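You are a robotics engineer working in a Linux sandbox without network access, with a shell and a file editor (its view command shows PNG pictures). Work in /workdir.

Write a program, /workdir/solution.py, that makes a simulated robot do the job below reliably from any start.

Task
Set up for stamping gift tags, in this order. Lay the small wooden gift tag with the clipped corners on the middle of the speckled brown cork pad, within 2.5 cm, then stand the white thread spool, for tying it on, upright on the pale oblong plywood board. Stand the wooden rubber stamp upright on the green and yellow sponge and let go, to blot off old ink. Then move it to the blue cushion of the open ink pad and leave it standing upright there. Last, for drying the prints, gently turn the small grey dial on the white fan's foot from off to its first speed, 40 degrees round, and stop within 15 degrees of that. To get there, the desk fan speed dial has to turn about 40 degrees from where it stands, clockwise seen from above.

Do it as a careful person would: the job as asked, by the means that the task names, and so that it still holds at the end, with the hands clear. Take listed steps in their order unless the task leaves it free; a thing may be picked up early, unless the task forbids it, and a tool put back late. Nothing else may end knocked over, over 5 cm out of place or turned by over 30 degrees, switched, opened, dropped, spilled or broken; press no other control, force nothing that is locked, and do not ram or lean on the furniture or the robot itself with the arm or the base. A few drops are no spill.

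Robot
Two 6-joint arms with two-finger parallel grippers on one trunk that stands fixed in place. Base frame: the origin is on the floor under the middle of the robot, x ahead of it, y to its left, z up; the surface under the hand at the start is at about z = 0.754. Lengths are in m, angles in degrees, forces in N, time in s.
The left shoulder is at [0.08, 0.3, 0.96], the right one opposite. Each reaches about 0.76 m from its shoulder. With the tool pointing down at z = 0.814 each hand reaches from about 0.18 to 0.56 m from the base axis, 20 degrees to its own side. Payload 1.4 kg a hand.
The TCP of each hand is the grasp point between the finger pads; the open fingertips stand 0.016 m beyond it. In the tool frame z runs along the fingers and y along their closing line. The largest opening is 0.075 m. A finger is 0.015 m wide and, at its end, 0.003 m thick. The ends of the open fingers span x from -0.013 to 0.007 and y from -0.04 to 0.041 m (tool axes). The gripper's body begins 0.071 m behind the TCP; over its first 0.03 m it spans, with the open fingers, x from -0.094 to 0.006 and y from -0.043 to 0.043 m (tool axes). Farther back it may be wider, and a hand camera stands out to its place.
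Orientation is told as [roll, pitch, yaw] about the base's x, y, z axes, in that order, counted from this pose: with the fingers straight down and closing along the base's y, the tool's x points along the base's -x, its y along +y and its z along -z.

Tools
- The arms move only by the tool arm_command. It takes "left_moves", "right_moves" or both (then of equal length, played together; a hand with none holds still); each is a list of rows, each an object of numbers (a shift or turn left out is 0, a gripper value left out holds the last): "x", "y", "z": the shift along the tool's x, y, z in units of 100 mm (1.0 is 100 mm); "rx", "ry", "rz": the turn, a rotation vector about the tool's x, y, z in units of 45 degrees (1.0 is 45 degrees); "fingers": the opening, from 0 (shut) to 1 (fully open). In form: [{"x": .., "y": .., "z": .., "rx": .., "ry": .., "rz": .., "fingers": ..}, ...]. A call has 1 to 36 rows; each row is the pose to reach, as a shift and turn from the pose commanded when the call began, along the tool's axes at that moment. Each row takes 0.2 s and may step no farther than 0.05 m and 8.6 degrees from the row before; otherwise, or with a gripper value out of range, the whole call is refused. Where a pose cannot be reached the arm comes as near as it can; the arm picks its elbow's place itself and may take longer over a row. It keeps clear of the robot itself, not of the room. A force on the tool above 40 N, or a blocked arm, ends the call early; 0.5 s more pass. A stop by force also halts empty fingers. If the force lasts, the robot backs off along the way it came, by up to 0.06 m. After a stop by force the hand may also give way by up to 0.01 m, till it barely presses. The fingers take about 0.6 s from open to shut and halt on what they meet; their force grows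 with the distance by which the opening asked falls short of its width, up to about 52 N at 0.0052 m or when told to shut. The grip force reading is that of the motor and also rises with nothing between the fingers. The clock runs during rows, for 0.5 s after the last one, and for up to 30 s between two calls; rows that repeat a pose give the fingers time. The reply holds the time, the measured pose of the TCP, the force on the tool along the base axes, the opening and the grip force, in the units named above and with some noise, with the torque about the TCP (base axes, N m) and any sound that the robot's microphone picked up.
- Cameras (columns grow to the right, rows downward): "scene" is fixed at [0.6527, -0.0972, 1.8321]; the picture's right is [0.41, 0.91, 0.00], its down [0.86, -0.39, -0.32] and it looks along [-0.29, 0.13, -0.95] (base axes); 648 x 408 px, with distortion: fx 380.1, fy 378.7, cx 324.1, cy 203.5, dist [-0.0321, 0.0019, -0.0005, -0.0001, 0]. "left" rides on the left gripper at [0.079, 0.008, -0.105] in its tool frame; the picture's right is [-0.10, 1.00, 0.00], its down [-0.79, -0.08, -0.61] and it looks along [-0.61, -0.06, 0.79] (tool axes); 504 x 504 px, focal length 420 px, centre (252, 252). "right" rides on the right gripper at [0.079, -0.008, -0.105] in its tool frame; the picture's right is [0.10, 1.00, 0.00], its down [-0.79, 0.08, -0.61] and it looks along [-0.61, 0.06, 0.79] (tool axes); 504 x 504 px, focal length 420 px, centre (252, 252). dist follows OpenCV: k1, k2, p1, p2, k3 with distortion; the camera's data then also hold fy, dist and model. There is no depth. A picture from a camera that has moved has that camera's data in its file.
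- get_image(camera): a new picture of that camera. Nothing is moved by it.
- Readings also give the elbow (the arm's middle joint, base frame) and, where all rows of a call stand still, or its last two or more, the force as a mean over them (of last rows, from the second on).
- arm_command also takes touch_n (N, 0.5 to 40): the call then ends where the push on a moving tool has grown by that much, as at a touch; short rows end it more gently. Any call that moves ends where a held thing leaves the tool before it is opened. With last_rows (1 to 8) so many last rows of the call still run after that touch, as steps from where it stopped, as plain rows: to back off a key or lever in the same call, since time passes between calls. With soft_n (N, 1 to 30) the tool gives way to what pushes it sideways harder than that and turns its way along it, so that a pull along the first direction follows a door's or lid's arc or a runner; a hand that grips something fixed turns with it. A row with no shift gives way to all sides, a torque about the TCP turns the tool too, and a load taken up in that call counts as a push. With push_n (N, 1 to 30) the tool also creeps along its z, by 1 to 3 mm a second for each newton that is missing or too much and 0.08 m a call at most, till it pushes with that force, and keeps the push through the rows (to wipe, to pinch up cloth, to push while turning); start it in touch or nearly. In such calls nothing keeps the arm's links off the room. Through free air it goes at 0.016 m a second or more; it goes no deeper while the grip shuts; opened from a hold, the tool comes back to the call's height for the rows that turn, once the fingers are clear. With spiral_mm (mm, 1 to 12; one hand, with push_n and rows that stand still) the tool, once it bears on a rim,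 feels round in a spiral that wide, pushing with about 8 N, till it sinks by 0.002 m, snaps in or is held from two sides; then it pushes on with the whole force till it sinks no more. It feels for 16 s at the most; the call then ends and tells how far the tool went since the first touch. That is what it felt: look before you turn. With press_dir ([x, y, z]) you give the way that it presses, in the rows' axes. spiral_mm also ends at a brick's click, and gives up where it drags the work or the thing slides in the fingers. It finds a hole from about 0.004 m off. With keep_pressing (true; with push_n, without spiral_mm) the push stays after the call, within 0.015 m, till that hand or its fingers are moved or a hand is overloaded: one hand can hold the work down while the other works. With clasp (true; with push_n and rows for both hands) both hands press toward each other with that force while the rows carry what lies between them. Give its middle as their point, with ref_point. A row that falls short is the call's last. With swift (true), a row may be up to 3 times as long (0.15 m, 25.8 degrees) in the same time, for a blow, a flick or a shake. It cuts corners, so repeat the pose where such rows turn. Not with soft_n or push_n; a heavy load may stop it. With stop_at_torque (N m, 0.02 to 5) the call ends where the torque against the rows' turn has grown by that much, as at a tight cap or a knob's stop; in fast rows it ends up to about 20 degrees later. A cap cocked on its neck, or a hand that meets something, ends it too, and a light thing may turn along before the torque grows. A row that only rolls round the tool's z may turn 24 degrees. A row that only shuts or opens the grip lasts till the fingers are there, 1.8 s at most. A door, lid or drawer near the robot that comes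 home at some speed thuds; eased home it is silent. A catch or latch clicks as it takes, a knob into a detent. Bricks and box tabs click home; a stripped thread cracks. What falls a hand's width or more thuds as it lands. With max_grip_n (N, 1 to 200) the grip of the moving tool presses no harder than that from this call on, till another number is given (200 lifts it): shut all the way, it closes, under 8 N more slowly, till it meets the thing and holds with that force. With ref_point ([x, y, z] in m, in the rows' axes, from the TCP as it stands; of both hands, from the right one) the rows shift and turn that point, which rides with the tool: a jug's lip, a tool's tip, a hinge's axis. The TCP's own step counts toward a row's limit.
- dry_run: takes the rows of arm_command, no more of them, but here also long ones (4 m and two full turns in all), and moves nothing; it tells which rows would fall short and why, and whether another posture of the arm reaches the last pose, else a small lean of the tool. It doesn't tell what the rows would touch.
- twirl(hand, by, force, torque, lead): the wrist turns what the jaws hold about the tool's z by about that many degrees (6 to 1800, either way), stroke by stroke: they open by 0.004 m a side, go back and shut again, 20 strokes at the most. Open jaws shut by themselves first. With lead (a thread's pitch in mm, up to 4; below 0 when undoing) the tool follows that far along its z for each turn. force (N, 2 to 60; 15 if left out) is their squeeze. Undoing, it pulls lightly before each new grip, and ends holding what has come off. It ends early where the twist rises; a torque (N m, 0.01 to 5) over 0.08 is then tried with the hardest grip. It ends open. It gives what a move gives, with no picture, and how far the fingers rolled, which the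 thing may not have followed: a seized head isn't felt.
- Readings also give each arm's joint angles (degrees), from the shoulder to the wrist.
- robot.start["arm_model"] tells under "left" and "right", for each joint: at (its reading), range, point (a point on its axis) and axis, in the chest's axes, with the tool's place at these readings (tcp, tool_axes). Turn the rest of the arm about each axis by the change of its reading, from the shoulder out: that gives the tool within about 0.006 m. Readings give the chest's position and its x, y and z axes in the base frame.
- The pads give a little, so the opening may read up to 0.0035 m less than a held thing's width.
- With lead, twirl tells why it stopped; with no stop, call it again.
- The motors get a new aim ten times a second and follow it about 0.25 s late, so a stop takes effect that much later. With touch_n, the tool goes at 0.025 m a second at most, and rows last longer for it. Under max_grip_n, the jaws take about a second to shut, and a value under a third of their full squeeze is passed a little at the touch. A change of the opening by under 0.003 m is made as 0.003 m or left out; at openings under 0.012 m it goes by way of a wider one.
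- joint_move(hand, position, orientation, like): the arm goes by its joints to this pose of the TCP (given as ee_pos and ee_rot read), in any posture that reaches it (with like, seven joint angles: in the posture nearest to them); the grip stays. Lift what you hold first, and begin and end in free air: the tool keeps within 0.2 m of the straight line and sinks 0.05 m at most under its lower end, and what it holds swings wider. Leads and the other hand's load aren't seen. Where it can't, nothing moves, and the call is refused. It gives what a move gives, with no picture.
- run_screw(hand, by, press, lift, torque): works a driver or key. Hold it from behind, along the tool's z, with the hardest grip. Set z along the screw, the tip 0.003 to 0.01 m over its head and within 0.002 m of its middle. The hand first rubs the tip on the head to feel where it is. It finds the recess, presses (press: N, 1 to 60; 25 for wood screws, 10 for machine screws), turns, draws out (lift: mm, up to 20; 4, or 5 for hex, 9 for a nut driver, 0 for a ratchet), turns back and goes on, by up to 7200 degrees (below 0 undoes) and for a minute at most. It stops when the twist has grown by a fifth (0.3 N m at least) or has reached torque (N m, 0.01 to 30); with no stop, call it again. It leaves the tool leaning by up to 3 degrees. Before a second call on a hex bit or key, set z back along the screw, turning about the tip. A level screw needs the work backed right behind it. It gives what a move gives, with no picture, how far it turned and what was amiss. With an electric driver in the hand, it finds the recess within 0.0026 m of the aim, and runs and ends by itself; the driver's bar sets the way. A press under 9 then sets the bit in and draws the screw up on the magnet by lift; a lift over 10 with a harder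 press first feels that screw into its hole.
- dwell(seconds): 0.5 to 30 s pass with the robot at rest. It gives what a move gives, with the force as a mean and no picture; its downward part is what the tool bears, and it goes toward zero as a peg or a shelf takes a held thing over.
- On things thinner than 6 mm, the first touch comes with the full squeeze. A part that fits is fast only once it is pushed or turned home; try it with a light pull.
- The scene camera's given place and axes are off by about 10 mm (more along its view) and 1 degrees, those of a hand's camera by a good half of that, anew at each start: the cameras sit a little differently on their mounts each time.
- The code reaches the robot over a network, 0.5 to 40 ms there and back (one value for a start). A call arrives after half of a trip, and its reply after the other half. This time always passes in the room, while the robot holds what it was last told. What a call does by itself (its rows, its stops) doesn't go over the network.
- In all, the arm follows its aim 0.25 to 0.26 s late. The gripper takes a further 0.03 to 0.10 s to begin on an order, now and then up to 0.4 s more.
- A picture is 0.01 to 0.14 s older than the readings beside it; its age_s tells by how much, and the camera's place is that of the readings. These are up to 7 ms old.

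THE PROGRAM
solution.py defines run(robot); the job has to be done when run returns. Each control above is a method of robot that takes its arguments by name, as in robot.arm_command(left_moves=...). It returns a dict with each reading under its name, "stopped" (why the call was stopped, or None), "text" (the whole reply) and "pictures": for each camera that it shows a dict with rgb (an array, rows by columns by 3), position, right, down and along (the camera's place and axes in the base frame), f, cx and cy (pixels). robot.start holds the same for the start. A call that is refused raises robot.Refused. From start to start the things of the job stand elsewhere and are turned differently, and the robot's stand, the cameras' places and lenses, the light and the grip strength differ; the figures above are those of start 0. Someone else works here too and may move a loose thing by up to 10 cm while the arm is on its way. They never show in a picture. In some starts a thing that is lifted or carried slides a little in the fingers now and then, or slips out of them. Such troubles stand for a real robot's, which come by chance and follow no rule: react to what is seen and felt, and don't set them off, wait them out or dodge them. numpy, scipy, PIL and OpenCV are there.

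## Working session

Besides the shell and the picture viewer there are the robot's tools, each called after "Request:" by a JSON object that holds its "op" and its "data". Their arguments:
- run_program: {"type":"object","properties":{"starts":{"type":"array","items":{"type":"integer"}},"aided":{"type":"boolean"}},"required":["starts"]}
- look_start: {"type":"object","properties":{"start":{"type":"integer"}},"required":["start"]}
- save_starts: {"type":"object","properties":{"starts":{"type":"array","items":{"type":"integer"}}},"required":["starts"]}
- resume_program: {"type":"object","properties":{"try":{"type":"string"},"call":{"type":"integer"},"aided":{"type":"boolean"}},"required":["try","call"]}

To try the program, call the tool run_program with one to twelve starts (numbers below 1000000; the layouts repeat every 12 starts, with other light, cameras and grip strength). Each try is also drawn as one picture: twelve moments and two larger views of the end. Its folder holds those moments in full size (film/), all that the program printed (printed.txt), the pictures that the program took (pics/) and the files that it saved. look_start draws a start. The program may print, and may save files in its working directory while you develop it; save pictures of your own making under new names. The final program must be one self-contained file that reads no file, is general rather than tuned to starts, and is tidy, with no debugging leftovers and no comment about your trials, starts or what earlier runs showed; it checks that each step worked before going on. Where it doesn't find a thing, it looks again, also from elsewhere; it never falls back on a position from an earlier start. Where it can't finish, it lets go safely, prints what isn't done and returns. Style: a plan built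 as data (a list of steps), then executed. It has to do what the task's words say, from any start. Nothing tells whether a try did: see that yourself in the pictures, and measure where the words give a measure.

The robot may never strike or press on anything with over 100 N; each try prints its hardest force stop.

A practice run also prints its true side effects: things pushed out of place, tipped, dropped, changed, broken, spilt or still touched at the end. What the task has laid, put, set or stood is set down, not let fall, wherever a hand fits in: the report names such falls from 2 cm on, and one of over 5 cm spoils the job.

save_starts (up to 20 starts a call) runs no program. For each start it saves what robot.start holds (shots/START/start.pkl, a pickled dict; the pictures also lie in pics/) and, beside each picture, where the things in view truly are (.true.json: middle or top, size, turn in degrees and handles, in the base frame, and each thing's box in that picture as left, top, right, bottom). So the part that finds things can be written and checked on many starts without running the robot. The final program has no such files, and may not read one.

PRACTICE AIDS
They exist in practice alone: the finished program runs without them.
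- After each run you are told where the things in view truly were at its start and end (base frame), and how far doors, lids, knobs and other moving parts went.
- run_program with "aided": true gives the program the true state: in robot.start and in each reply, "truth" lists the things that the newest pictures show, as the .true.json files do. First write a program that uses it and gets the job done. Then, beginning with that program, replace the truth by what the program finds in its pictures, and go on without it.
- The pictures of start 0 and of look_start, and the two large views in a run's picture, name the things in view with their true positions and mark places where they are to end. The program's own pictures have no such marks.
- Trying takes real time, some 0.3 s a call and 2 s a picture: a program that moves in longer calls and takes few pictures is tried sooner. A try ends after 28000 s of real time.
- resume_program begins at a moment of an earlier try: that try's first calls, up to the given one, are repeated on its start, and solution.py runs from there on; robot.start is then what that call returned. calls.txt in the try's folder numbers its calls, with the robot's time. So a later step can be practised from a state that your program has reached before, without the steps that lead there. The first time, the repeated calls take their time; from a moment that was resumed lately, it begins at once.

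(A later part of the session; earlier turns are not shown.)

```bash
cd /workdir && for s in 3 6 7 10; do echo == $s; grep -E "at dial|shut|swing|\] dial|MISSED|take|put |choose|STOP" runs/018_start$s/trace.txt | grep -v "MISSED-foot-gone" | cut -c1-130 | sed 's/true\[.*//'; done; tail -22 runs/018_start7/trace.txt | cut -c1-160
```

```text
== 3
[20 10s] choose 0.35 left put (0.449,0.289,0.794 az51 t20)
[25 11s] holds put the gift tag on the cork pad [-0.1846 -0.0953 -0.0001] 0.9999989353808714 0.19730781699641753
[25 11s] choose 0.35 left put (0.451,0.293,0.793 az51 t20)
[34 12s] take (0.414,0.103,0.776 az-90 t20) err [-2.   0.7  1.9] 0.5deg f [-3.4  1.7  5.4] gap 0.075
[37 12s] left (0.409,0.105,0.794 az-90 t20)  MISSED-pad
[43 13s] left (0.453,0.294,0.830 az51 t20)  MISSED-pad
[51 13s] put (0.452,0.294,0.795 az51 t20) err [ 0.9 -0.6  0.1] 0.3deg f [-0.9  0.8  4. ] gap 0.0588
[55 14s] holds put the gift tag on the cork pad [0.0006 0.0013 0.0187] 0.9999965707457767 0.005880409143072821
Done: put the gift tag on the cork pad.
[55 15s] choose 0.26 left put (0.641,0.359,0.792 az6 t35)
[60 16s] holds put the thread spool on the plywood board [-0.0781  0.2762  0.0006] 0.9999654244577693 0.24615954700903897
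[60 17s] choose 0.24 left put (0.642,0.358,0.790 az6 t35)
[66 17s] take (0.363,0.303,0.783 az-60 t35) err [ 0.1 -0.6 -0.2] 0.4deg f [0.1 0.7 2.2] gap 0.075
[69 18s] left (0.357,0.301,0.810 az-60 t35)  MISSED-board
[82 19s] put (0.644,0.358,0.789 az6 t35) err [ 3.5 -0.5 -0.9] 1.0deg f [-1.1  0.2  2.9] gap 0.0252
[86 20s] left (0.618,0.355,0.850 az6 t30)  board*:12,2 MISSED-spool-gone
[91 22s] holds put the thread spool on the plywood board [ 0.003  -0.0061  0.0083] 0.9995674014320979 -0.02393198058957262
Done: put the thread spool on the plywood board.
[91 25s] choose 0.06 right put (0.238,-0.066,0.853 az2 t0)
[98 26s] holds put the rubber stamp on the sponge [-0.1717 -0.096   0.0021] 0.9999886758068413 0.14075407525250033
[98 29s] choose 0.06 right put (0.236,-0.065,0.853 az2 t0)
[103 30s] take (0.341,-0.238,0.820 az94 t0) err [-1.5 -0.   0.8] 0.2deg f [-1.  -0.6  1.2] gap 0.075
[106 30s] right (0.336,-0.239,0.848 az94 t-1)  MISSED-sponge
[119 31s] put (0.237,-0.064,0.854 az2 t-0) err [-4.  -3.6 -2. ] 1.0deg f [-0.4 -2.   7.3] gap 0.03
[123 32s] right (0.232,-0.066,0.928 az2 t-0)  MISSED-sponge stamp*:5,3
[123 32s] holds put the rubber stamp on the sponge [-0.01    0.0042  0.0356] 0.9997198615961788 -0.006508412168416175
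Done: put the rubber stamp on the sponge.
[123 33s] choose 0.06 left put (0.554,0.127,0.831 az-52 t20)
[130 35s] left (0.206,-0.047,0.916 az-46 t20)  MISSED-sponge stamp*:6,2
[130 35s] holds put the rubber stamp on the ink cushion [-0.2077  0.3117  0.0427] 0.9997045708227572 0.30218599364606713
[130 36s] choose 0.06 left put (0.554,0.125,0.831 az-52 t20)
[135 37s] take (0.235,-0.072,0.851 az-45 t20) err [ 0.7 -0.7 -0.9] 0.4deg f [-0.2 -1.2  1.2] gap 0.0745
[138 37s] left (0.234,-0.068,0.873 az-45 t18)  MISSED-cushion
[150 39s] put (0.554,0.125,0.829 az-52 t20) err [ 0.7 -0.1  0.4] 0.3deg f [ 3.6 -0.2  1.6] gap 0.0296
[155 39s] holds put the rubber stamp on the ink cushion [-0.0001 -0.0026  0.014 ] 0.9997644170051955 -0.010081194947998025
Done: put the rubber stamp on the ink cushion.
[163 42s] dial 45.0 -0.3766268767761458
[172 43s] at dial (0.659,-0.186,0.810 az6 t68) err [ 0.3 -0.  -0.8] 0.2deg f [-4.9 -0.1  1.4] gap 0.0449
[173 43s] shut (0.659,-0.186,0.810 az6 t68) err [ 0.4 -0.  -0.8] 0.2deg f [-3.7  0.1  1.9] gap 0.0302
[174 43s] swing (0.660,-0.183,0.810 az-8 t68) err [-0.4 -0.   0.5] 0.7deg f [-5.8 -2.3  1.8] gap 0.0302
[184 43s] at dial (0.657,-0.186,0.811 az6 t68) err [ 1.  -0.1  0.5] 0.1deg f [-4.3 -0.7  2.7] gap 0.0451
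[185 43s] shut (0.657,-0.186,0.811 az6 t68) err [ 1.  -0.4  0.1] 0.2deg f [-4.6 -1.   1.8] gap 0.0302
[186 43s] swing (0.658,-0.183,0.811 az-9 t68) err [-0.5 -0.4  0.3] 0.8deg f [-6.1 -2.   3. ] gap 0.0302
[194 43s] at dial (0.656,-0.187,0.811 az7 t68) err [-0.9  0.4  0.1] 0.3deg f [-4.3 -0.3  1.3] gap 0.0454
[195 43s] shut (0.656,-0.187,0.811 az7 t68) err [-0.9  0.4 -0.4] 0.3deg f [-4.  -0.1  2.3] gap 0.0302
[196 43s] swing (0.655,-0.183,0.810 az-9 t68) err [-0.3 -0.4  0.3] 0.5deg f [-6.8 -1.8  2.6] gap 0.0302
[207 45s] dial -0.08001726388911834 44.70339038711297
[209 46s] holds put the gift tag on the cork pad [-0.0009  0.0022  0.0189] 0.9999907012629313 0.006057480415862335
[209 46s] holds put the thread spool on the plywood board [ 0.0023 -0.0054  0.0086] 0.9998146810619405 -0.024589776590106204
[209 46s] holds put the rubber stamp on the ink cushion [ 0.0002 -0.0041  0.0144] 0.9998187926053722 -0.008567773303343625
== 6
[20 8s] choose 0.35 left put (0.424,0.266,0.793 az30 t20)
[25 9s] holds put the gift tag on the cork pad [-0.1246 -0.1834  0.0006] 0.9999994971233247 0.2067382982037495
[25 9s] choose 0.3 left put (0.431,0.266,0.792 az30 t10)
[34 10s] take (0.418,0.051,0.774 az-91 t10) err [ 0.9 -1.1  1.1] 0.1deg f [ 1.4 -0.6  5.5] gap 0.0751
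[37 10s] left (0.413,0.054,0.790 az-91 t9)  MISSED-pad
[51 11s] put (0.432,0.266,0.792 az30 t10) err [0.3 0.5 1.3] 0.4deg f [ 0.7 -0.1  6.8] gap 0.059
[55 12s] holds put the gift tag on the cork pad [0.0007 0.0022 0.0186] 0.9999938434234732 0.005681675197122427
Done: put the gift tag on the cork pad.
[55 13s] choose 0.24 left put (0.644,0.242,0.789 az-9 t35)
[61 14s] holds put the thread spool on the plywood board [-0.0627  0.2599  0.0004] 0.9999918448018301 0.22915684828370003
[61 15s] choose 0.27 left put (0.646,0.241,0.789 az-9 t35)
[67 16s] take (0.391,0.170,0.780 az60 t35) err [ 0.8  0.3 -0.3] 0.4deg f [-1.1  1.2  0.6] gap 0.0751
[84 17s] put (0.651,0.239,0.787 az-10 t36) err [ 3.5  0.4 -0.6] 1.0deg f [-5.7  0.   3.4] gap 0.0252
[88 18s] holds put the thread spool on the plywood board [-0.0008 -0.0076  0.0083] 0.9990963629953352 -0.02326021117716783
Done: put the thread spool on the plywood board.
[88 21s] choose 0.13 right put (0.269,-0.014,0.850 az2 t0)
[95 23s] holds put the rubber stamp on the sponge [-0.1084  0.1065  0.0027] 0.9999928328751566 0.10515613628846762
[95 26s] choose 0.13 right put (0.268,-0.013,0.850 az2 t0)
[102 26s] take (0.317,-0.162,0.819 az95 t-0) err [ 0.2 -0.2 -1.2] 0.3deg f [-0.3 -1.5  0.3] gap 0.0751
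[105 26s] right (0.312,-0.166,0.844 az95 t-1)  MISSED-sponge
[117 28s] put (0.268,-0.013,0.850 az2 t-0) err [0.6 0.2 0.5] 0.3deg f [ 0.2 -0.6  3.7] gap 0.0297
[121 29s] holds put the rubber stamp on the sponge [-0.0003  0.0015  0.0355] 0.9999389976240242 -0.015221393884352431
Done: put the rubber stamp on the sponge.
[121 30s] choose 0.13 left put (0.567,0.021,0.830 az-30 t30)
[128 31s] holds put the rubber stamp on the ink cushion [-0.2918 -0.0868  0.0209] 0.9995552166246201 0.2783094301042336
[128 33s] choose 0.13 left put (0.570,0.023,0.832 az-30 t30)
[132 33s] take (0.270,-0.013,0.848 az-49 t30) err [ 0.8 -0.1 -0.9] 0.4deg f [-1.1  1.3  1. ] gap 0.0751
[135 34s] left (0.268,-0.007,0.871 az-49 t28)  MISSED-cushion
[151 35s] put (0.572,0.021,0.829 az-29 t30) err [ 0.8  0.2 -0.5] 0.5deg f [ 2.7 -1.1  2.9] gap 0.0295
[158 36s] holds put the rubber stamp on the ink cushion [-0.0035 -0.0013  0.0124] 0.9996151394837178 -0.011347752104399256
Done: put the rubber stamp on the ink cushion.
[168 39s] dial 45.0 0.2452961051236553
[176 39s] at dial (0.665,-0.248,0.809 az5 t68) err [0.  0.2 0.5] 0.3deg f [-8.  -1.2  4.1] gap 0.0446
[177 39s] shut (0.665,-0.248,0.809 az5 t68) err [0.7 1.1 0.7] 0.6deg f [-3.6 -0.3  1.9] gap 0.0301
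[178 39s] swing (0.666,-0.244,0.810 az-9 t68) err [-0.8 -0.8  0.2] 0.6deg f [-3.1 -1.1  1.9] gap 0.0301
[190 40s] at dial (0.663,-0.248,0.809 az5 t68) err [-0.2  0.1 -0. ] 0.3deg f [-3.7 -1.   2.1] gap 0.045
[191 40s] shut (0.663,-0.248,0.809 az5 t68) err [-0.1  1.  -0.2] 0.3deg f [-4.2 -0.1  2.3] gap 0.0302
[192 40s] swing (0.663,-0.244,0.809 az-10 t68) err [-0.9 -0.8  0.4] 0.6deg f [-5.1 -1.9  2.4] gap 0.0302
[200 40s] at dial (0.661,-0.249,0.810 az6 t68) err [-0.   0.8  0.9] 0.3deg f [-3.8 -0.7  2.4] gap 0.0452
[201 40s] shut (0.661,-0.249,0.810 az6 t68) err [0.  1.7 0.6] 0.4deg f [-4.4 -0.2  2.7] gap 0.0301
[202 40s] swing (0.661,-0.244,0.810 az-9 t68) err [-1.  -0.7  0.4] 0.7deg f [-5.1 -0.8  2.5] gap 0.0299
[214 42s] dial 1.5164696680583631 43.728826437065294
[216 43s] holds put the gift tag on the cork pad [0.0007 0.0024 0.0162] 0.9999939917124849 0.005743151442253458
[216 43s] holds put the thread spool on the plywood board [-0.0006 -0.006   0.009 ] 0.9993590816362866 -0.02488437156244712
[216 43s] holds put the rubber stamp on the ink cushion [-0.0025 -0.0025  0.0134] 0.9995448345259837 -0.010230830747761474
== 7
[20 12s] choose 0.27 left put (0.478,0.313,0.793 az-97 t0)
[25 13s] holds put the gift tag on the cork pad [-0.2037  0.0628  0.0004] 0.9999994027697404 0.21191880555745973
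[25 13s] choose 0.26 left put (0.478,0.312,0.794 az-97 t0)
[33 14s] take (0.391,0.116,0.776 az-90 t0) err [-1.6  1.1  1.6] 0.9deg f [-3.8  3.3  3.6] gap 0.0751
[36 14s] left (0.386,0.121,0.796 az-90 t-2)  MISSED-pad
[42 15s] left (0.478,0.313,0.831 az-97 t-1)  MISSED-pad
[51 15s] put (0.478,0.313,0.795 az-97 t-1) err [-0.7 -0.2 -0.8] 0.3deg f [ 0.4 -0.4  4.9] gap 0.0589
[55 15s] holds put the gift tag on the cork pad [0.0011 0.0013 0.0186] 0.999991043078664 0.006173575858525376
Done: put the gift tag on the cork pad.
[55 16s] choose 0.1 left put (0.618,0.308,0.793 az-17 t25)
[61 18s] holds put the thread spool on the plywood board [-0.2661 -0.0417  0.0008] 0.9999886839763392 0.21565605464754822
[61 19s] choose 0.09 left put (0.621,0.307,0.793 az-18 t25)
[65 19s] take (0.360,0.255,0.785 az-100 t25) err [-0.1 -0.1 -0.3] 0.1deg f [-0.5 -0.6  2. ] gap 0.0751
[68 19s] left (0.351,0.255,0.811 az-100 t26)  MISSED-board
[80 21s] put (0.624,0.307,0.790 az-17 t26) err [ 1.3  0.3 -1.8] 0.5deg f [2.4 0.9 0.2] gap 0.0267
[87 21s] holds put the thread spool on the plywood board [0.002  0.0014 0.0086] 0.9998954616930238 -0.02735466331818358
Done: put the thread spool on the plywood board.
[87 24s] choose 0.02 right put (0.273,-0.021,0.855 az44 t0)
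[94 25s] holds put the rubber stamp on the sponge [-0.2267 -0.0171  0.0033] 0.999991867387752 0.21356117971044863
[94 28s] choose 0.02 right put (0.271,-0.022,0.855 az54 t0)
[100 29s] take (0.345,-0.238,0.823 az81 t-0) err [ 0.7 -0.3  0.6] 0.1deg f [ 0.4 -0.3  1.3] gap 0.0751
[103 29s] right (0.339,-0.240,0.849 az81 t-1)  MISSED-sponge
[116 31s] put (0.271,-0.022,0.854 az54 t0) err [ 1.1  1.8 -0.4] 0.6deg f [0.7 1.2 4. ] gap 0.0296
[120 31s] holds put the rubber stamp on the sponge [ 0.0022 -0.0019  0.0361] 0.9999816108482217 -0.014583751695331146
Done: put the rubber stamp on the sponge.
[120 33s] choose 0.0 left put (0.505,0.105,0.836 az79 t-5)
[127 34s] holds put the rubber stamp on the ink cushion [-0.2273 -0.1316  0.0389] 0.9993131565065871 0.2029750484882461
[127 36s] choose 0.01 left put (0.506,0.112,0.834 az-72 t10)
[131 36s] take (0.273,-0.018,0.856 az34 t9) err [-0.9  0.5 -0.3] 0.2deg f [0.  0.5 1. ] gap 0.0745
[144 38s] put (0.507,0.112,0.833 az-72 t10) err [ 1.2 -1.2  2.3] 0.4deg f [ 1.7 -1.   3.5] gap 0.0296
[148 39s] holds put the rubber stamp on the ink cushion [ 0.0002 -0.0021  0.015 ] 0.999853109009419 -0.010802017331519087
Done: put the rubber stamp on the ink cushion.
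[157 41s] dial 45.0 1.4092896306658216
[166 42s] at dial (0.644,-0.186,0.814 az7 t68) err [ 0.1 -0.3 -1.4] 0.2deg f [-3.4 -1.2  1.5] gap 0.0449
[167 42s] shut (0.644,-0.186,0.814 az7 t68) err [ 0.2  0.2 -2.3] 0.4deg f [-4.4  0.2  3.8] gap 0.0302
[168 42s] swing (0.644,-0.182,0.811 az-7 t68) err [-0.9  0.9  0.4] 0.5deg f [-8.1 -3.3  5.1] gap 0.0302
[176 42s] at dial (0.642,-0.186,0.814 az7 t68) err [-0.1  0.1  1.3] 0.4deg f [-5.4 -0.9  2.2] gap 0.0452
[177 42s] shut (0.642,-0.186,0.814 az7 t68) err [0.2 0.1 0.9] 0.3deg f [-5.7 -0.8  2. ] gap 0.0299
[178 42s] swing (0.643,-0.183,0.815 az-8 t68) err [-0.4 -1.2  0.3] 0.5deg f [-7.8 -2.4  3.9] gap 0.0299
[188 42s] at dial (0.640,-0.186,0.814 az7 t68) err [-0.2 -0.6 -0.7] 0.4deg f [-4.1 -0.6  1.3] gap 0.0449
[189 42s] shut (0.640,-0.186,0.814 az7 t68) err [ 0.9 -0.5 -0.7] 0.5deg f [-3.6  0.2  1.8] gap 0.0302
[190 42s] swing (0.641,-0.183,0.813 az-8 t68) err [-0.4 -0.6  0.2] 1.0deg f [-2.3 -1.   1.3] gap 0.0302
[201 44s] dial 1.973559687624629 44.4357299430412
[203 45s] holds put the gift tag on the cork pad [0.0008 0.0009 0.0178] 0.9999911161507377 0.005901549344296597
[203 45s] holds put the thread spool on the plywood board [-0.0007  0.011   0.009 ] 0.9744375392706571 -0.01983655407466911
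[203 45s] holds put the rubber stamp on the ink cushion [ 0.     -0.0005  0.0161] 0.9998780088260719 -0.012230848035472263
[203 46s] choose 1.3 left put (0.625,0.302,0.794 az-18 t40)
[205 46s] holds put the thread spool on the plywood board [ 0.0024 -0.0006  0.0078] 0.9977797431923612 -0.02995137442589808
Done: put the thread spool on the plywood board.
== 10
[20 9s] choose 0.27 left put (0.470,0.267,0.793 az-54 t0)
[25 10s] holds put the gift tag on the cork pad [-0.1537  0.0728  0.0004] 0.9999992107420553 0.1668509753637687
[25 10s] choose 0.26 left put (0.472,0.264,0.792 az-55 t0)
[33 10s] take (0.502,0.096,0.775 az-90 t-0) err [ 1.5 -0.4  2.1] 0.3deg f [ 4.  -2.2  1.9] gap 0.0751
[36 10s] left (0.501,0.097,0.798 az-90 t-1)  MISSED-pad
[41 11s] left (0.472,0.264,0.829 az-54 t-0)  MISSED-pad
[47 12s] put (0.472,0.264,0.794 az-54 t-0) err [-0.9  0.6  0.3] 0.3deg f [-2.9  1.   3.8] gap 0.0592
[51 12s] holds put the gift tag on the cork pad [-0.     -0.      0.0186] 0.9999994506850737 0.00507976810651508
Done: put the gift tag on the cork pad.
[51 13s] choose 0.14 left put (0.654,0.265,0.791 az10 t30)
[57 14s] holds put the thread spool on the plywood board [0.3121 0.2637 0.0009] 0.9999997428404147 0.2650276994670293
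[57 15s] choose 0.14 left put (0.654,0.267,0.791 az10 t30)
[63 16s] take (0.276,0.129,0.783 az-120 t30) err [-1.4  0.4 -1.6] 0.4deg f [-0.6  0.  -0.7] gap 0.0751
[66 16s] left (0.272,0.130,0.812 az-120 t31)  MISSED-board
[79 17s] put (0.656,0.268,0.790 az10 t31) err [ 2.8 -0.3  4.4] 0.9deg f [ 0.9 -0.2  0.8] gap 0.0248
[84 18s] holds put the thread spool on the plywood board [-0.0045 -0.0003  0.0087] 0.9999730874538966 -0.025548267705953774
Done: put the thread spool on the plywood board.
[84 20s] choose 2.14 right put (0.306,-0.040,0.853 az124 t0)
[90 22s] holds put the rubber stamp on the sponge [-0.15    0.0611  0.0029] 0.9999371726650833 0.13630580385796476
[90 24s] choose 1.72 right put (0.299,-0.034,0.853 az-26 t0)
[94 25s] take (0.335,-0.198,0.821 az96 t-0) err [-0.6 -0.3 -0.2] 0.3deg f [-1.9 -0.5  0.3] gap 0.0751
[97 25s] right (0.331,-0.201,0.847 az96 t-1)  MISSED-sponge
[110 27s] put (0.299,-0.034,0.852 az-26 t0) err [ 3.7  1.  -1.4] 0.9deg f [-0.3 -0.5  5.6] gap 0.0296
[114 27s] holds put the rubber stamp on the sponge [ 0.0005 -0.0042  0.0359] 0.9999586478853646 -0.003374664690371929
Done: put the rubber stamp on the sponge.
[114 28s] choose 1.45 left put (0.750,0.084,0.833 az-18 t65)
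[121 30s] left (0.343,0.011,0.910 az-124 t30)  MISSED-sponge stamp*:-5,-1
[121 30s] holds put the rubber stamp on the ink cushion [-0.2479  0.3881  0.0353] 0.9979545975033466 0.3936541394795042
[121 31s] choose 1.82 left put (0.751,0.084,0.832 az2 t70)
[124 31s] left (0.305,-0.032,0.883 az-106 t70)  MISSED-stamp
[126 32s] take (0.307,-0.033,0.850 az-107 t70) err [ 0.7 -0.4 -0.3] 0.5deg f [0.7 0.1 2.6] gap 0.0751
[129 32s] left (0.304,-0.030,0.873 az-107 t70)  MISSED-cushion
[132 32s] left (0.592,0.124,0.867 az2 t70)  MISSED-cushion
[137 33s] left (0.750,0.084,0.863 az3 t70)  MISSED-cushion
[143 33s] put (0.751,0.084,0.832 az2 t70) err [ 0.6 -0.7  8.4] 0.4deg f [-7.2  3.2  3. ] gap 0.0296
[147 34s] holds put the rubber stamp on the ink cushion [-0.0014 -0.0007  0.0144] 0.9975306495257737 -0.012004791006334174
Done: put the rubber stamp on the ink cushion.
[157 37s] dial 45.0 0.010073247408699082
[164 37s] at dial (0.705,-0.227,0.811 az8 t68) err [-0.6 -0.1 -0.2] 0.2deg f [-7.6 -1.9  2.7] gap 0.0449
[165 37s] shut (0.705,-0.227,0.811 az8 t68) err [-1.3  0.8 -1.8] 0.6deg f [-6.4 -1.4  3.2] gap 0.0306
[166 37s] swing (0.704,-0.223,0.810 az-7 t68) err [-0.3 -1.6  0.6] 0.5deg f [-8.1 -1.5  3.5] gap 0.0303
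[174 37s] at dial (0.703,-0.230,0.812 az10 t68) err [ 0.4 -0.3  0.4] 0.1deg f [-1.9 -0.7  1.8] gap 0.0456
[175 37s] shut (0.703,-0.230,0.812 az10 t68) err [ 0.2  0.2 -0.6] 0.2deg f [-2.5 -0.1  1.2] gap 0.0303
[176 37s] swing (0.704,-0.226,0.811 az-5 t68) err [-0.7  0.1  0.4] 1.2deg f [-3.6 -1.4  1.9] gap 0.0303
[184 38s] at dial (0.702,-0.230,0.812 az10 t68) err [ 1.  -0.7  0.6] 0.3deg f [-4.1 -1.1  2.5] gap 0.0456
[185 38s] shut (0.702,-0.230,0.812 az10 t68) err [-0.3  1.2 -2.6] 0.6deg f [-4.5 -0.5  3.3] gap 0.0309
[186 38s] swing (0.702,-0.226,0.809 az-5 t68) err [-0.6 -0.3  0.2] 0.4deg f [-6.7 -1.8  2.1] gap 0.0309
[198 39s] dial 2.213843479268178 42.79622976814052
[200 40s] holds put the gift tag on the cork pad [-0.0002  0.0007  0.0179] 0.9999839313597957 0.005235943603617149
[200 40s] holds put the thread spool on the plywood board [-0.0034  0.      0.0092] 0.999961122735002 -0.025820282337828477
[200 40s] holds put the rubber stamp on the ink cushion [-0.0014  0.0007  0.0151] 0.9981601891208498 -0.011943625822000158
[167 42s] shut (0.644,-0.186,0.814 az7 t68) err [ 0.2  0.2 -2.3] 0.4deg f [-4.4  0.2  3.8] gap 0.0302
[168 42s] swing (0.644,-0.182,0.811 az-7 t68) err [-0.9  0.9  0.4] 0.5deg f [-8.1 -3.3  5.1] gap 0.0302
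[173 42s] right (0.603,-0.191,0.843 az7 t68)  dial*:-10,-4 a15/14.9 true[0.665, -0.18, 0.807] fan[0.735, -0.18, 0.959]
[176 42s] at dial (0.642,-0.186,0.814 az7 t68) err [-0.1  0.1  1.3] 0.4deg f [-5.4 -0.9  2.2] gap 0.0452
[177 42s] shut (0.642,-0.186,0.814 az7 t68) err [0.2 0.1 0.9] 0.3deg f [-5.7 -0.8  2. ] gap 0.0299
[178 42s] swing (0.643,-0.183,0.815 az-8 t68) err [-0.4 -1.2  0.3] 0.5deg f [-7.8 -2.4  3.9] gap 0.0299
[184 42s] right (0.602,-0.192,0.845 az8 t68)  dial*:-13,-4 a29/29.9 true[0.665, -0.18, 0.807] fan[0.735, -0.18, 0.959]
[188 42s] at dial (0.640,-0.186,0.814 az7 t68) err [-0.2 -0.6 -0.7] 0.4deg f [-4.1 -0.6  1.3] gap 0.0449
[189 42s] shut (0.640,-0.186,0.814 az7 t68) err [ 0.9 -0.5 -0.7] 0.5deg f [-3.6  0.2  1.8] gap 0.0302
[190 42s] swing (0.641,-0.183,0.813 az-8 t68) err [-0.4 -0.6  0.2] 1.0deg f [-2.3 -1.   1.3] gap 0.0302
[199 43s] right (0.552,-0.207,0.898 az11 t41)  foot*:-10,-4 dial*:-10,-4 a45/44.0 true[0.665, -0.18, 0.807] fan[0.735, -0.18, 0.959]
[201 44s] right (0.535,-0.146,0.945 az-19 t30)  foot*:-10,-4 dial*:-9,-4 a45/44.0 true[0.665, -0.18, 0.807] fan[0.735, -0.18, 0.959]
[201 44s] dial 1.973559687624629 44.4357299430412
Done: turn the speed dial by 45 degrees.
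[203 45s] scene   sponge*:-15,2 cushion*:-14,-0 board*:-12,0 pad*:-13,-0 tag*:-12,0 spool*:-14,5 stamp*:-14,1
[203 45s] holds put the gift tag on the cork pad [0.0008 0.0009 0.0178] 0.9999911161507377 0.005901549344296597
[203 45s] holds put the thread spool on the plywood board [-0.0007  0.011   0.009 ] 0.9744375392706571 -0.01983655407466911
[203 45s] holds put the rubber stamp on the ink cushion [ 0.     -0.0005  0.0161] 0.9998780088260719 -0.012230848035472263
[203 46s] choose 1.3 left put (0.625,0.302,0.794 az-18 t40)
[205 46s] left (0.591,0.353,0.868 az-48 t29)  board*:-12,-0 spool*:-11,-2
[205 46s] holds put the thread spool on the plywood board [ 0.0024 -0.0006  0.0078] 0.9977797431923612 -0.02995137442589808
Done: put the thread spool on the plywood board.
```

```bash
cd /workdir && ls && wc -l src/*.py dev/*.py && cat mk.sh && ls runs | tail -5
```

```text
dev
mk.sh
pics
runs
shots
solution.py
src
start0
v
   133 src/a_geometry.py
    56 src/b_kinematics.py
   146 src/c_colours.py
   319 src/d_world.py
   100 src/e_space.py
   172 src/f_arm.py
   131 src/g_eyes.py
   342 src/h_job.py
    27 dev/b2.py
    25 dev/b3.py
    24 dev/b4.py
    29 dev/b5.py
    24 dev/b6.py
    52 dev/bundle.py
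    15 dev/cls.py
    24 dev/col.py
    18 dev/col2.py
    11 dev/common.py
    55 dev/core.py
    84 dev/dims.py
    19 dev/e1.py
    19 dev/e2.py
    30 dev/e3.py
    17 dev/e4.py
    17 dev/exp1.py
     7 dev/exp2.py
    19 dev/exp3.py
    93 dev/fit.py
    36 dev/lib0.py
    73 dev/logger.py
    12 dev/mont.py
    24 dev/ortho.py
    17 dev/t1.py
    17 dev/t2.py
    16 dev/t3.py
    15 dev/t4.py
    47 dev/t5.py
    17 dev/t6.py
    24 dev/x0.py
    54 dev/x1.py
    21 dev/x2.py
    11 dev/x3.py
    13 dev/y1.py
    22 dev/y2.py
    23 dev/y3.py
    51 dev/y4.py
    21 dev/y5.py
     9 dev/y6.py
    15 dev/y7.py
    11 dev/z1.py
    12 dev/z2.py
  2569 total
#!/bin/sh
cd /workdir; cat src/[a-h]_*.py dev/logger.py > solution.py; python3 -c "import solution"
017_start6
018_start10
018_start3
018_start6
018_start7
```

```bash
cd /workdir && cat src/h_job.py
```

```text
# ---------------------------------------------------------------- the job

@dataclass(frozen=True)
class Carry:
    """Set a thing down, upright, on the middle of another."""
    thing: Thing
    onto: Thing
    within: float           # how far off the middle it may end
    overhang: float         # how far its foot may stick out over the edge

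    def __str__(self):
        return f"put the {self.thing.name} on the {self.onto.name}"


@dataclass(frozen=True)
class Turn:
    """Turn the dial clockwise."""
    degrees: float
    within: float

    def __str__(self):
        return f"turn the {DIAL.name} by {self.degrees} degrees"


PLAN = [Carry(TAG, CORK, within=0.019, overhang=0.04),
        Carry(SPOOL, BOARD, within=0.035, overhang=-0.005),
        Carry(STAMP, SPONGE, within=0.022, overhang=0.012),
        Carry(STAMP, INK, within=0.02, overhang=0.0),
        Turn(degrees=45, within=4)]
DIAL_TILT, DIAL_SWING, DIAL_OPENING = 68, 15, 0.045


def grips(thing, lying):
    """Tool poses, in a thing's frame, at which the fingers can take it."""
    if thing is TAG:
        poses = np.array([aim([0, 0, 0], azimuth, tilt) for azimuth in (0, 180) for tilt in range(-20, 31, 10)])
        tips = apply(poses, np.array([[-.008, 0, .016], [.004, 0, .016]]))
        poses[:, :3, 3] = -np.c_[tips[..., :2].mean(axis=1), tips[..., 2].min(axis=1)]
        return poses
    return np.array([aim(thing.hold[0] * UP, azimuth, tilt) for azimuth in range(0, 360, 10)
                     for tilt in range(-90, 91, 5)]) @ frame([0.004, 0, -0.007 * lying])


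def overhang(thing, onto, poses):
    """How far the thing's foot sticks out over a support's edge, at poses in the support's frame."""
    corners = apply(poses, slab(*thing.size[:2], 0))
    return (np.abs(corners[..., :2]) - np.array(onto.size[:2]) / 2).max(axis=(-1, -2))


class Job:
    def __init__(self, robot):
        self.troubles = Setback, robot.Refused
        self.world = World(robot.start)
        self.space = Space(self.world)
        self.arms = {hand: Arm(robot, self.world, self.space, hand) for hand in HANDS}
        self.eyes = Eyes(robot, self.world, self.space, self.arms)
        self.dial_off = None

    # ---- carrying

    def holds(self, step):
        """Whether, by what was last seen, the thing stands where the step wants it."""
        if not {step.thing, step.onto} <= self.world.known:
            return False
        pose = inv(self.world.pose(step.onto)) @ self.world.pose(step.thing)
        log("holds", str(step), pose[:3, 3], pose[2, 2], overhang(step.thing, step.onto, pose))
        return (norm(pose[:2, 3]) < step.within and overhang(step.thing, step.onto, pose) < step.overhang
                and abs(pose[2, 3] - step.onto.size[2]) < 0.006 and pose[2, 2] > np.cos(10 * DEG))

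    def goals(self, step):
        """Poses in which the step may leave its thing, and a cost for those that sit askew."""
        support = self.world.pose(step.onto)
        turns = np.array([turn("z", yaw) for yaw in range(0, 360, 10)])
        out = overhang(step.thing, step.onto, turns)
        top = frame(support[:3, 3] + step.onto.size[2] * UP) @ turn("z", heading(support[:, 0]))
        fit = out < step.overhang - 0.007
        return top @ turns[fit], 20 * (out[fit] - out.min()) * bool(step.thing.stances[0].period)

    def rests(self, thing, near):
        """Poses on clear spots of the table at which a thing can be put by, and their costs."""
        spots = np.array([[x, y, self.world.table] for x in np.arange(0.25, 0.56, 0.02) for y in np.arange(-0.3, 0.41, 0.02)])
        probes = spots[:, None] + lathe((0, 0.012), (0.03, 0.012), (thing.size[0] / 2 + 0.02, 0.012))[::4]
        room = np.minimum(self.space.from_solids(probes, [thing]), self.space.from_clutter(probes) / 2).min(axis=1)
        costs, poses = norm(spots - near, axis=1) + 200 * np.maximum(0, 0.01 - room), []
        for _ in range(5):
            spot, cost = spots[costs.argmin()], costs.min()
            poses += [(frame(spot) @ turn("z", yaw) @ frame(stance.height * UP) @ turn("x", stance.lean), cost)
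                      for stance in thing.stances[:2] for yaw in range(0, 360, 20)]
            costs[norm(spots - spot, axis=1) < 0.09] = np.inf
        return np.array([pose for pose, _ in poses]), np.array([cost for _, cost in poses])

    def ways(self, thing, starts, goals, costs):
        """For each pose in `starts`, the best way to take the thing to one of the goals: (cost, arm, grip, goal)."""
        best = [(np.inf, None, None, None)] * len(starts)
        holds = grips(thing, lying=np.any(starts[:, 2, 2] < 0.8))
        for arm in self.arms.values():
            here = arm.effort(starts[:, None] @ holds, [thing])
            usable = np.isfinite(here).any(axis=0)
            if usable.any():
                there = arm.effort(goals[:, None] @ holds[usable], [thing]) + costs[:, None]
                totals = here[:, usable] + there.min(axis=0)
                for index, choice in enumerate(totals.argmin(axis=1)):
                    if totals[index, choice] < best[index][0]:
                        best[index] = totals[index, choice], arm, holds[usable][choice], goals[there[:, choice].argmin()]
        return best

    def choose(self, step):
        """The arm, grip and goal for a step, and whether that goal is just a halt to take the thing anew."""
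        thing, start = step.thing, self.world.pose(step.thing)[None]
        goals, costs = self.goals(step)
        for later in PLAN[PLAN.index(step) + 1:]:
            if isinstance(later, Carry) and later.thing is thing and later.onto in self.world.known:
                costs = costs + np.minimum([way[0] for way in self.ways(thing, goals, *self.goals(later))], 10)
        direct = self.ways(thing, start, goals, costs)[0]
        log("choose", direct)
        if np.isfinite(direct[0]):
            return *direct[1:], False
        rests, rest_costs = self.rests(thing, start[0, :3, 3])
        halted = self.ways(thing, start, rests, rest_costs + [way[0] for way in self.ways(thing, rests, goals, costs)])[0]
        log("halted", halted)
        if not np.isfinite(halted[0]):
            raise Setback(f"no hand can take the {thing.name} to the {step.onto.name}")
        return *halted[1:], True

    def close_in(self, arm, thing, work):
        """Hovers over the pose `work()` till a last look leaves it where it is, and gives that pose."""
        for _ in range(4):
            pose = work()
            arm.travel(raised(pose, HOVER), 0.003)
            self.eyes.snap(arm.hand, [thing])
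            if thing not in self.world.known and arm.held:
                self.eyes.snap("scene", [thing])
            if thing not in self.world.known:
                break
            if norm((work() - pose)[:3, 3]) < 0.012 and angle_between(work(), pose) < 12:
                return work()
        raise Setback(f"the {thing.name} has been moved")

    def take(self, arm, thing, grip):
        first = self.world.pose(thing) @ grip

        def work():
            spins = np.array([turn("z", spin) for spin in range(0, 360, 180 if thing is TAG else 2)])
            poses = self.world.pose(thing) @ spins @ grip
            pose = poses[angle_between(poses, first).argmin()]
            if not np.isfinite(arm.effort(pose, [thing])):
                raise Setback(f"the {thing.name} now calls for another grip")
            return pose

        pose = self.close_in(arm, thing, work)
        if thing is TAG:
            if self.world.support(TAG, pose[:3, 3]):
                arm.fingers(TAG.hold[1] + 0.008)
            arm.touch_down(pose)
        else:
            arm.settle(pose, 0.002)
        log("take", arm, pose)
        if arm.miss(pose) < 0.008:
            arm.fingers(0, thing.hold[2])
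        if not -0.007 < arm.gap - thing.hold[1] < 0.003:
            arm.shunned.append(pose)
            raise Setback(f"the fingers didn't close on the {thing.name}")
        grip = inv(self.world.pose(thing)) @ arm.pose
        arm.held, arm.grip = thing, grip @ frame([0, apply(inv(grip), thing.hold[0] * UP)[1], 0])
        self.world.known.remove(thing)
        arm.line(raised(arm.pose, HOVER), 0.012)

    def put(self, arm, goal):
        """Sets the held thing down at a pose, lets go and rises."""
        thing = arm.held
        arm.touch_down(goal @ arm.grip)
        log("put", arm, goal @ arm.grip)
        self.world.expect(thing, goal)
        arm.held = None
        arm.fingers(OPENING)
        arm.line(raised(arm.pose, HOVER + 0.01), 0.012)

    def best_goal(self, arm, goals, costs):
        costs = costs + arm.effort(goals @ arm.grip)
        if not np.isfinite(costs.min()):
            raise Setback(f"the {arm.held.name} can't be set down as it is held")
        return goals[costs.argmin()]

    def carry(self, step):
        thing, onto, world = step.thing, step.onto, self.world
        self.eyes.find(onto)
        self.eyes.find(thing)
        arm, grip, goal, halt = self.choose(step)
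        if not halt and world.support(thing, world.place(thing)) is not onto:
            self.eyes.inspect(arm, onto, goal @ grip)
        self.eyes.inspect(arm, thing, world.pose(thing) @ grip)
        if self.holds(step):
            return True
        self.eyes.find(onto)
        arm, grip, goal, halt = self.choose(step)
        self.eyes.use(arm)
        self.take(arm, thing, grip)
        if halt:
            arm.travel(raised(goal @ arm.grip, HOVER), 0.003)
        else:
            def work():
                goals, costs = self.goals(step)
                return self.best_goal(arm, goals, costs + 0.01 * angle_between(goals, goal)) @ arm.grip

            self.eyes.glance(arm, onto, raised(work(), HOVER))
            if onto not in world.known:
                self.eyes.snap("scene", [onto])
            if onto not in world.known:
                raise Setback(f"the {onto.name} has been moved")
            goal = self.close_in(arm, onto, work) @ inv(arm.grip)
        self.put(arm, goal)
        self.eyes.inspect(arm, thing, arm.pose)
        return self.holds(step)

    # ---- turning the dial

    def dial_grip(self, swing, back=0.0):
        """Tool pose that takes the dial from the front: flat enough to pass under the cage, yet clear of the table."""
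        dial = self.world.pose(DIAL)[:3, 3]
        azimuth = heading(self.world.place(FOOT) - dial) + swing
        return aim(dial + DIAL.hold[0] * UP, azimuth, DIAL_TILT) @ frame([0.001, 0, -0.013 - back])

    def dial_setting(self):
        """The dial's angle on the fan, clockwise."""
        return heading(self.world.place(FOOT) - self.world.place(DIAL)) - heading(self.world.pose(DIAL)[:, 0])

    def stroke(self, arm, degrees):
        """Takes the dial, swings the hand clockwise round it, lets go and backs off. Gives how far it swung."""
        world, (_, width, force) = self.world, DIAL.hold
        for back, rise in ((0.045, 0.012), (0.06, 0.02)):
            arm.glide(raised(self.dial_grip(degrees / 2, back), rise), 0.002)
            if DIAL in self.eyes.snap(arm.hand, [DIAL]).seen:
                break
        else:
            raise Setback(f"the {DIAL.name} doesn't show between the fingers")
        pose = self.dial_grip(degrees / 2)
        arm.glide(self.dial_grip(degrees / 2, 0.012), 0.002)
        arm.glide(pose, 0.0015)
        log("at dial", arm, pose)
        if arm.miss(pose) > 0.005:
            raise Setback(f"the hand was held up short of the {DIAL.name}")
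        arm.fingers(width - 0.006, force)
        log("shut", arm, pose)
        if abs(arm.gap - width) > 0.004:
            raise Setback(f"the fingers didn't close on the {DIAL.name}")
        centre, start = frame(world.pose(DIAL)[:3, 3]), arm.pose
        arm.glide(centre @ turn("z", -degrees) @ inv(centre) @ start, 0.003)
        log("swing", arm, centre @ turn("z", -degrees) @ inv(centre) @ start)
        swung = wrapped(heading(start[:, 2]) - heading(arm.pose[:, 2]))
        world.belief.mean[world.belief.slots[DIAL][3]] -= swung * DEG
        world.belief.loosen(DIAL, [0.003, 0.003, 0, 5 * DEG, 0, 0, 0])
        world.belief.loosen(FOOT, [0.003, 0.003, 0, 0, 0, 0, 0])
        arm.fingers(DIAL_OPENING)
        arm.line(arm.pose @ frame([0, 0, -0.03]), 0.01)
        return swung

    def turn_dial(self, step):
        """Reads the dial from above and turns it by what is missing; says whether it already stood right."""
        world = self.world
        self.eyes.find(FOOT)
        arm = min(self.arms.values(), key=lambda arm: norm(world.place(FOOT) - arm.chain.base))
        if DIAL not in world.known:
            self.eyes.inspect(arm, FOOT)
        if DIAL not in world.known:
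            arm.shunned.append(arm.pose)
            raise Setback(f"the {DIAL.name} doesn't show")
        self.eyes.inspect(arm, DIAL, self.dial_grip(10), looks=2)
        if self.dial_off is None:
            self.dial_off = self.dial_setting()
        missing = step.degrees - wrapped(self.dial_setting() - self.dial_off - 45, 180) - 45
        log("dial", missing, self.dial_setting())
        if abs(missing) < step.within:
            return True
        arm.fingers(DIAL_OPENING)
        front = self.dial_grip(DIAL_SWING / 2, 0.1)
        arm.travel(front, 0.003)
        try:
            for left in range(int(np.ceil(abs(missing) / DIAL_SWING)), 0, -1):
                missing -= self.stroke(arm, np.clip(missing / left, -DIAL_SWING - 2, DIAL_SWING + 2))
        finally:
            arm.fingers(DIAL_OPENING)
            arm.line(arm.pose @ frame([0, 0, -0.03]), 0.01)
            arm.line(front)
            arm.fingers(OPENING)
        return False

    # ---- running the plan

    def let_go(self):
        """Leaves both hands empty and open, clear of what they were at."""
        for arm in self.arms.values():
            if arm.held:
                goal = self.best_goal(arm, *self.rests(arm.held, arm.pose[:3, 3]))
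                arm.travel(raised(goal @ arm.grip, HOVER), 0.003)
                self.put(arm, goal)
            elif arm.gap < OPENING - 0.003:
                arm.fingers(OPENING)
                arm.line(raised(arm.pose, HOVER))

    def attempt(self, action, tries=3):
        """Runs an action till it gets through without a setback and doesn't answer False; says whether it did."""
        for _ in range(tries):
            try:
                if action() is not False:
                    return True
            except self.troubles as trouble:
                print(f"Setback: {trouble}.")
        return False

    def work_at(self, step):
        """One go at a step; says whether it is then seen to be done."""
        self.let_go()
        return bool(self.carry(step) if isinstance(step, Carry) else self.turn_dial(step))

    def execute(self, plan):
        """Takes the steps in their order; gives those that aren't done."""
        for index, step in enumerate(plan):
            if not self.attempt(lambda: self.work_at(step), tries=10):
                return plan[index:]
            print(f"Done: {step}.")
        return []

    def lapsed(self, plan):
        """The steps whose result is to last, but doesn't show from above with the hands clear."""
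        seen = self.eyes.overview().seen
        lasting = {step.thing: step for step in plan if isinstance(step, Carry)}
        return [step for step in lasting.values() if step.thing not in seen or not self.holds(step)]


def run(robot):
    job = Job(robot)
    log("job", job)
    job.attempt(job.eyes.survey)
    undone = job.execute(PLAN)
    if not undone:
        job.attempt(lambda: undone.extend(job.execute(job.lapsed(PLAN))))
    job.attempt(job.let_go)
    job.attempt(lambda: job.eyes.use(None))
    for step in undone:
        print(f"Not done: {step}.")
```

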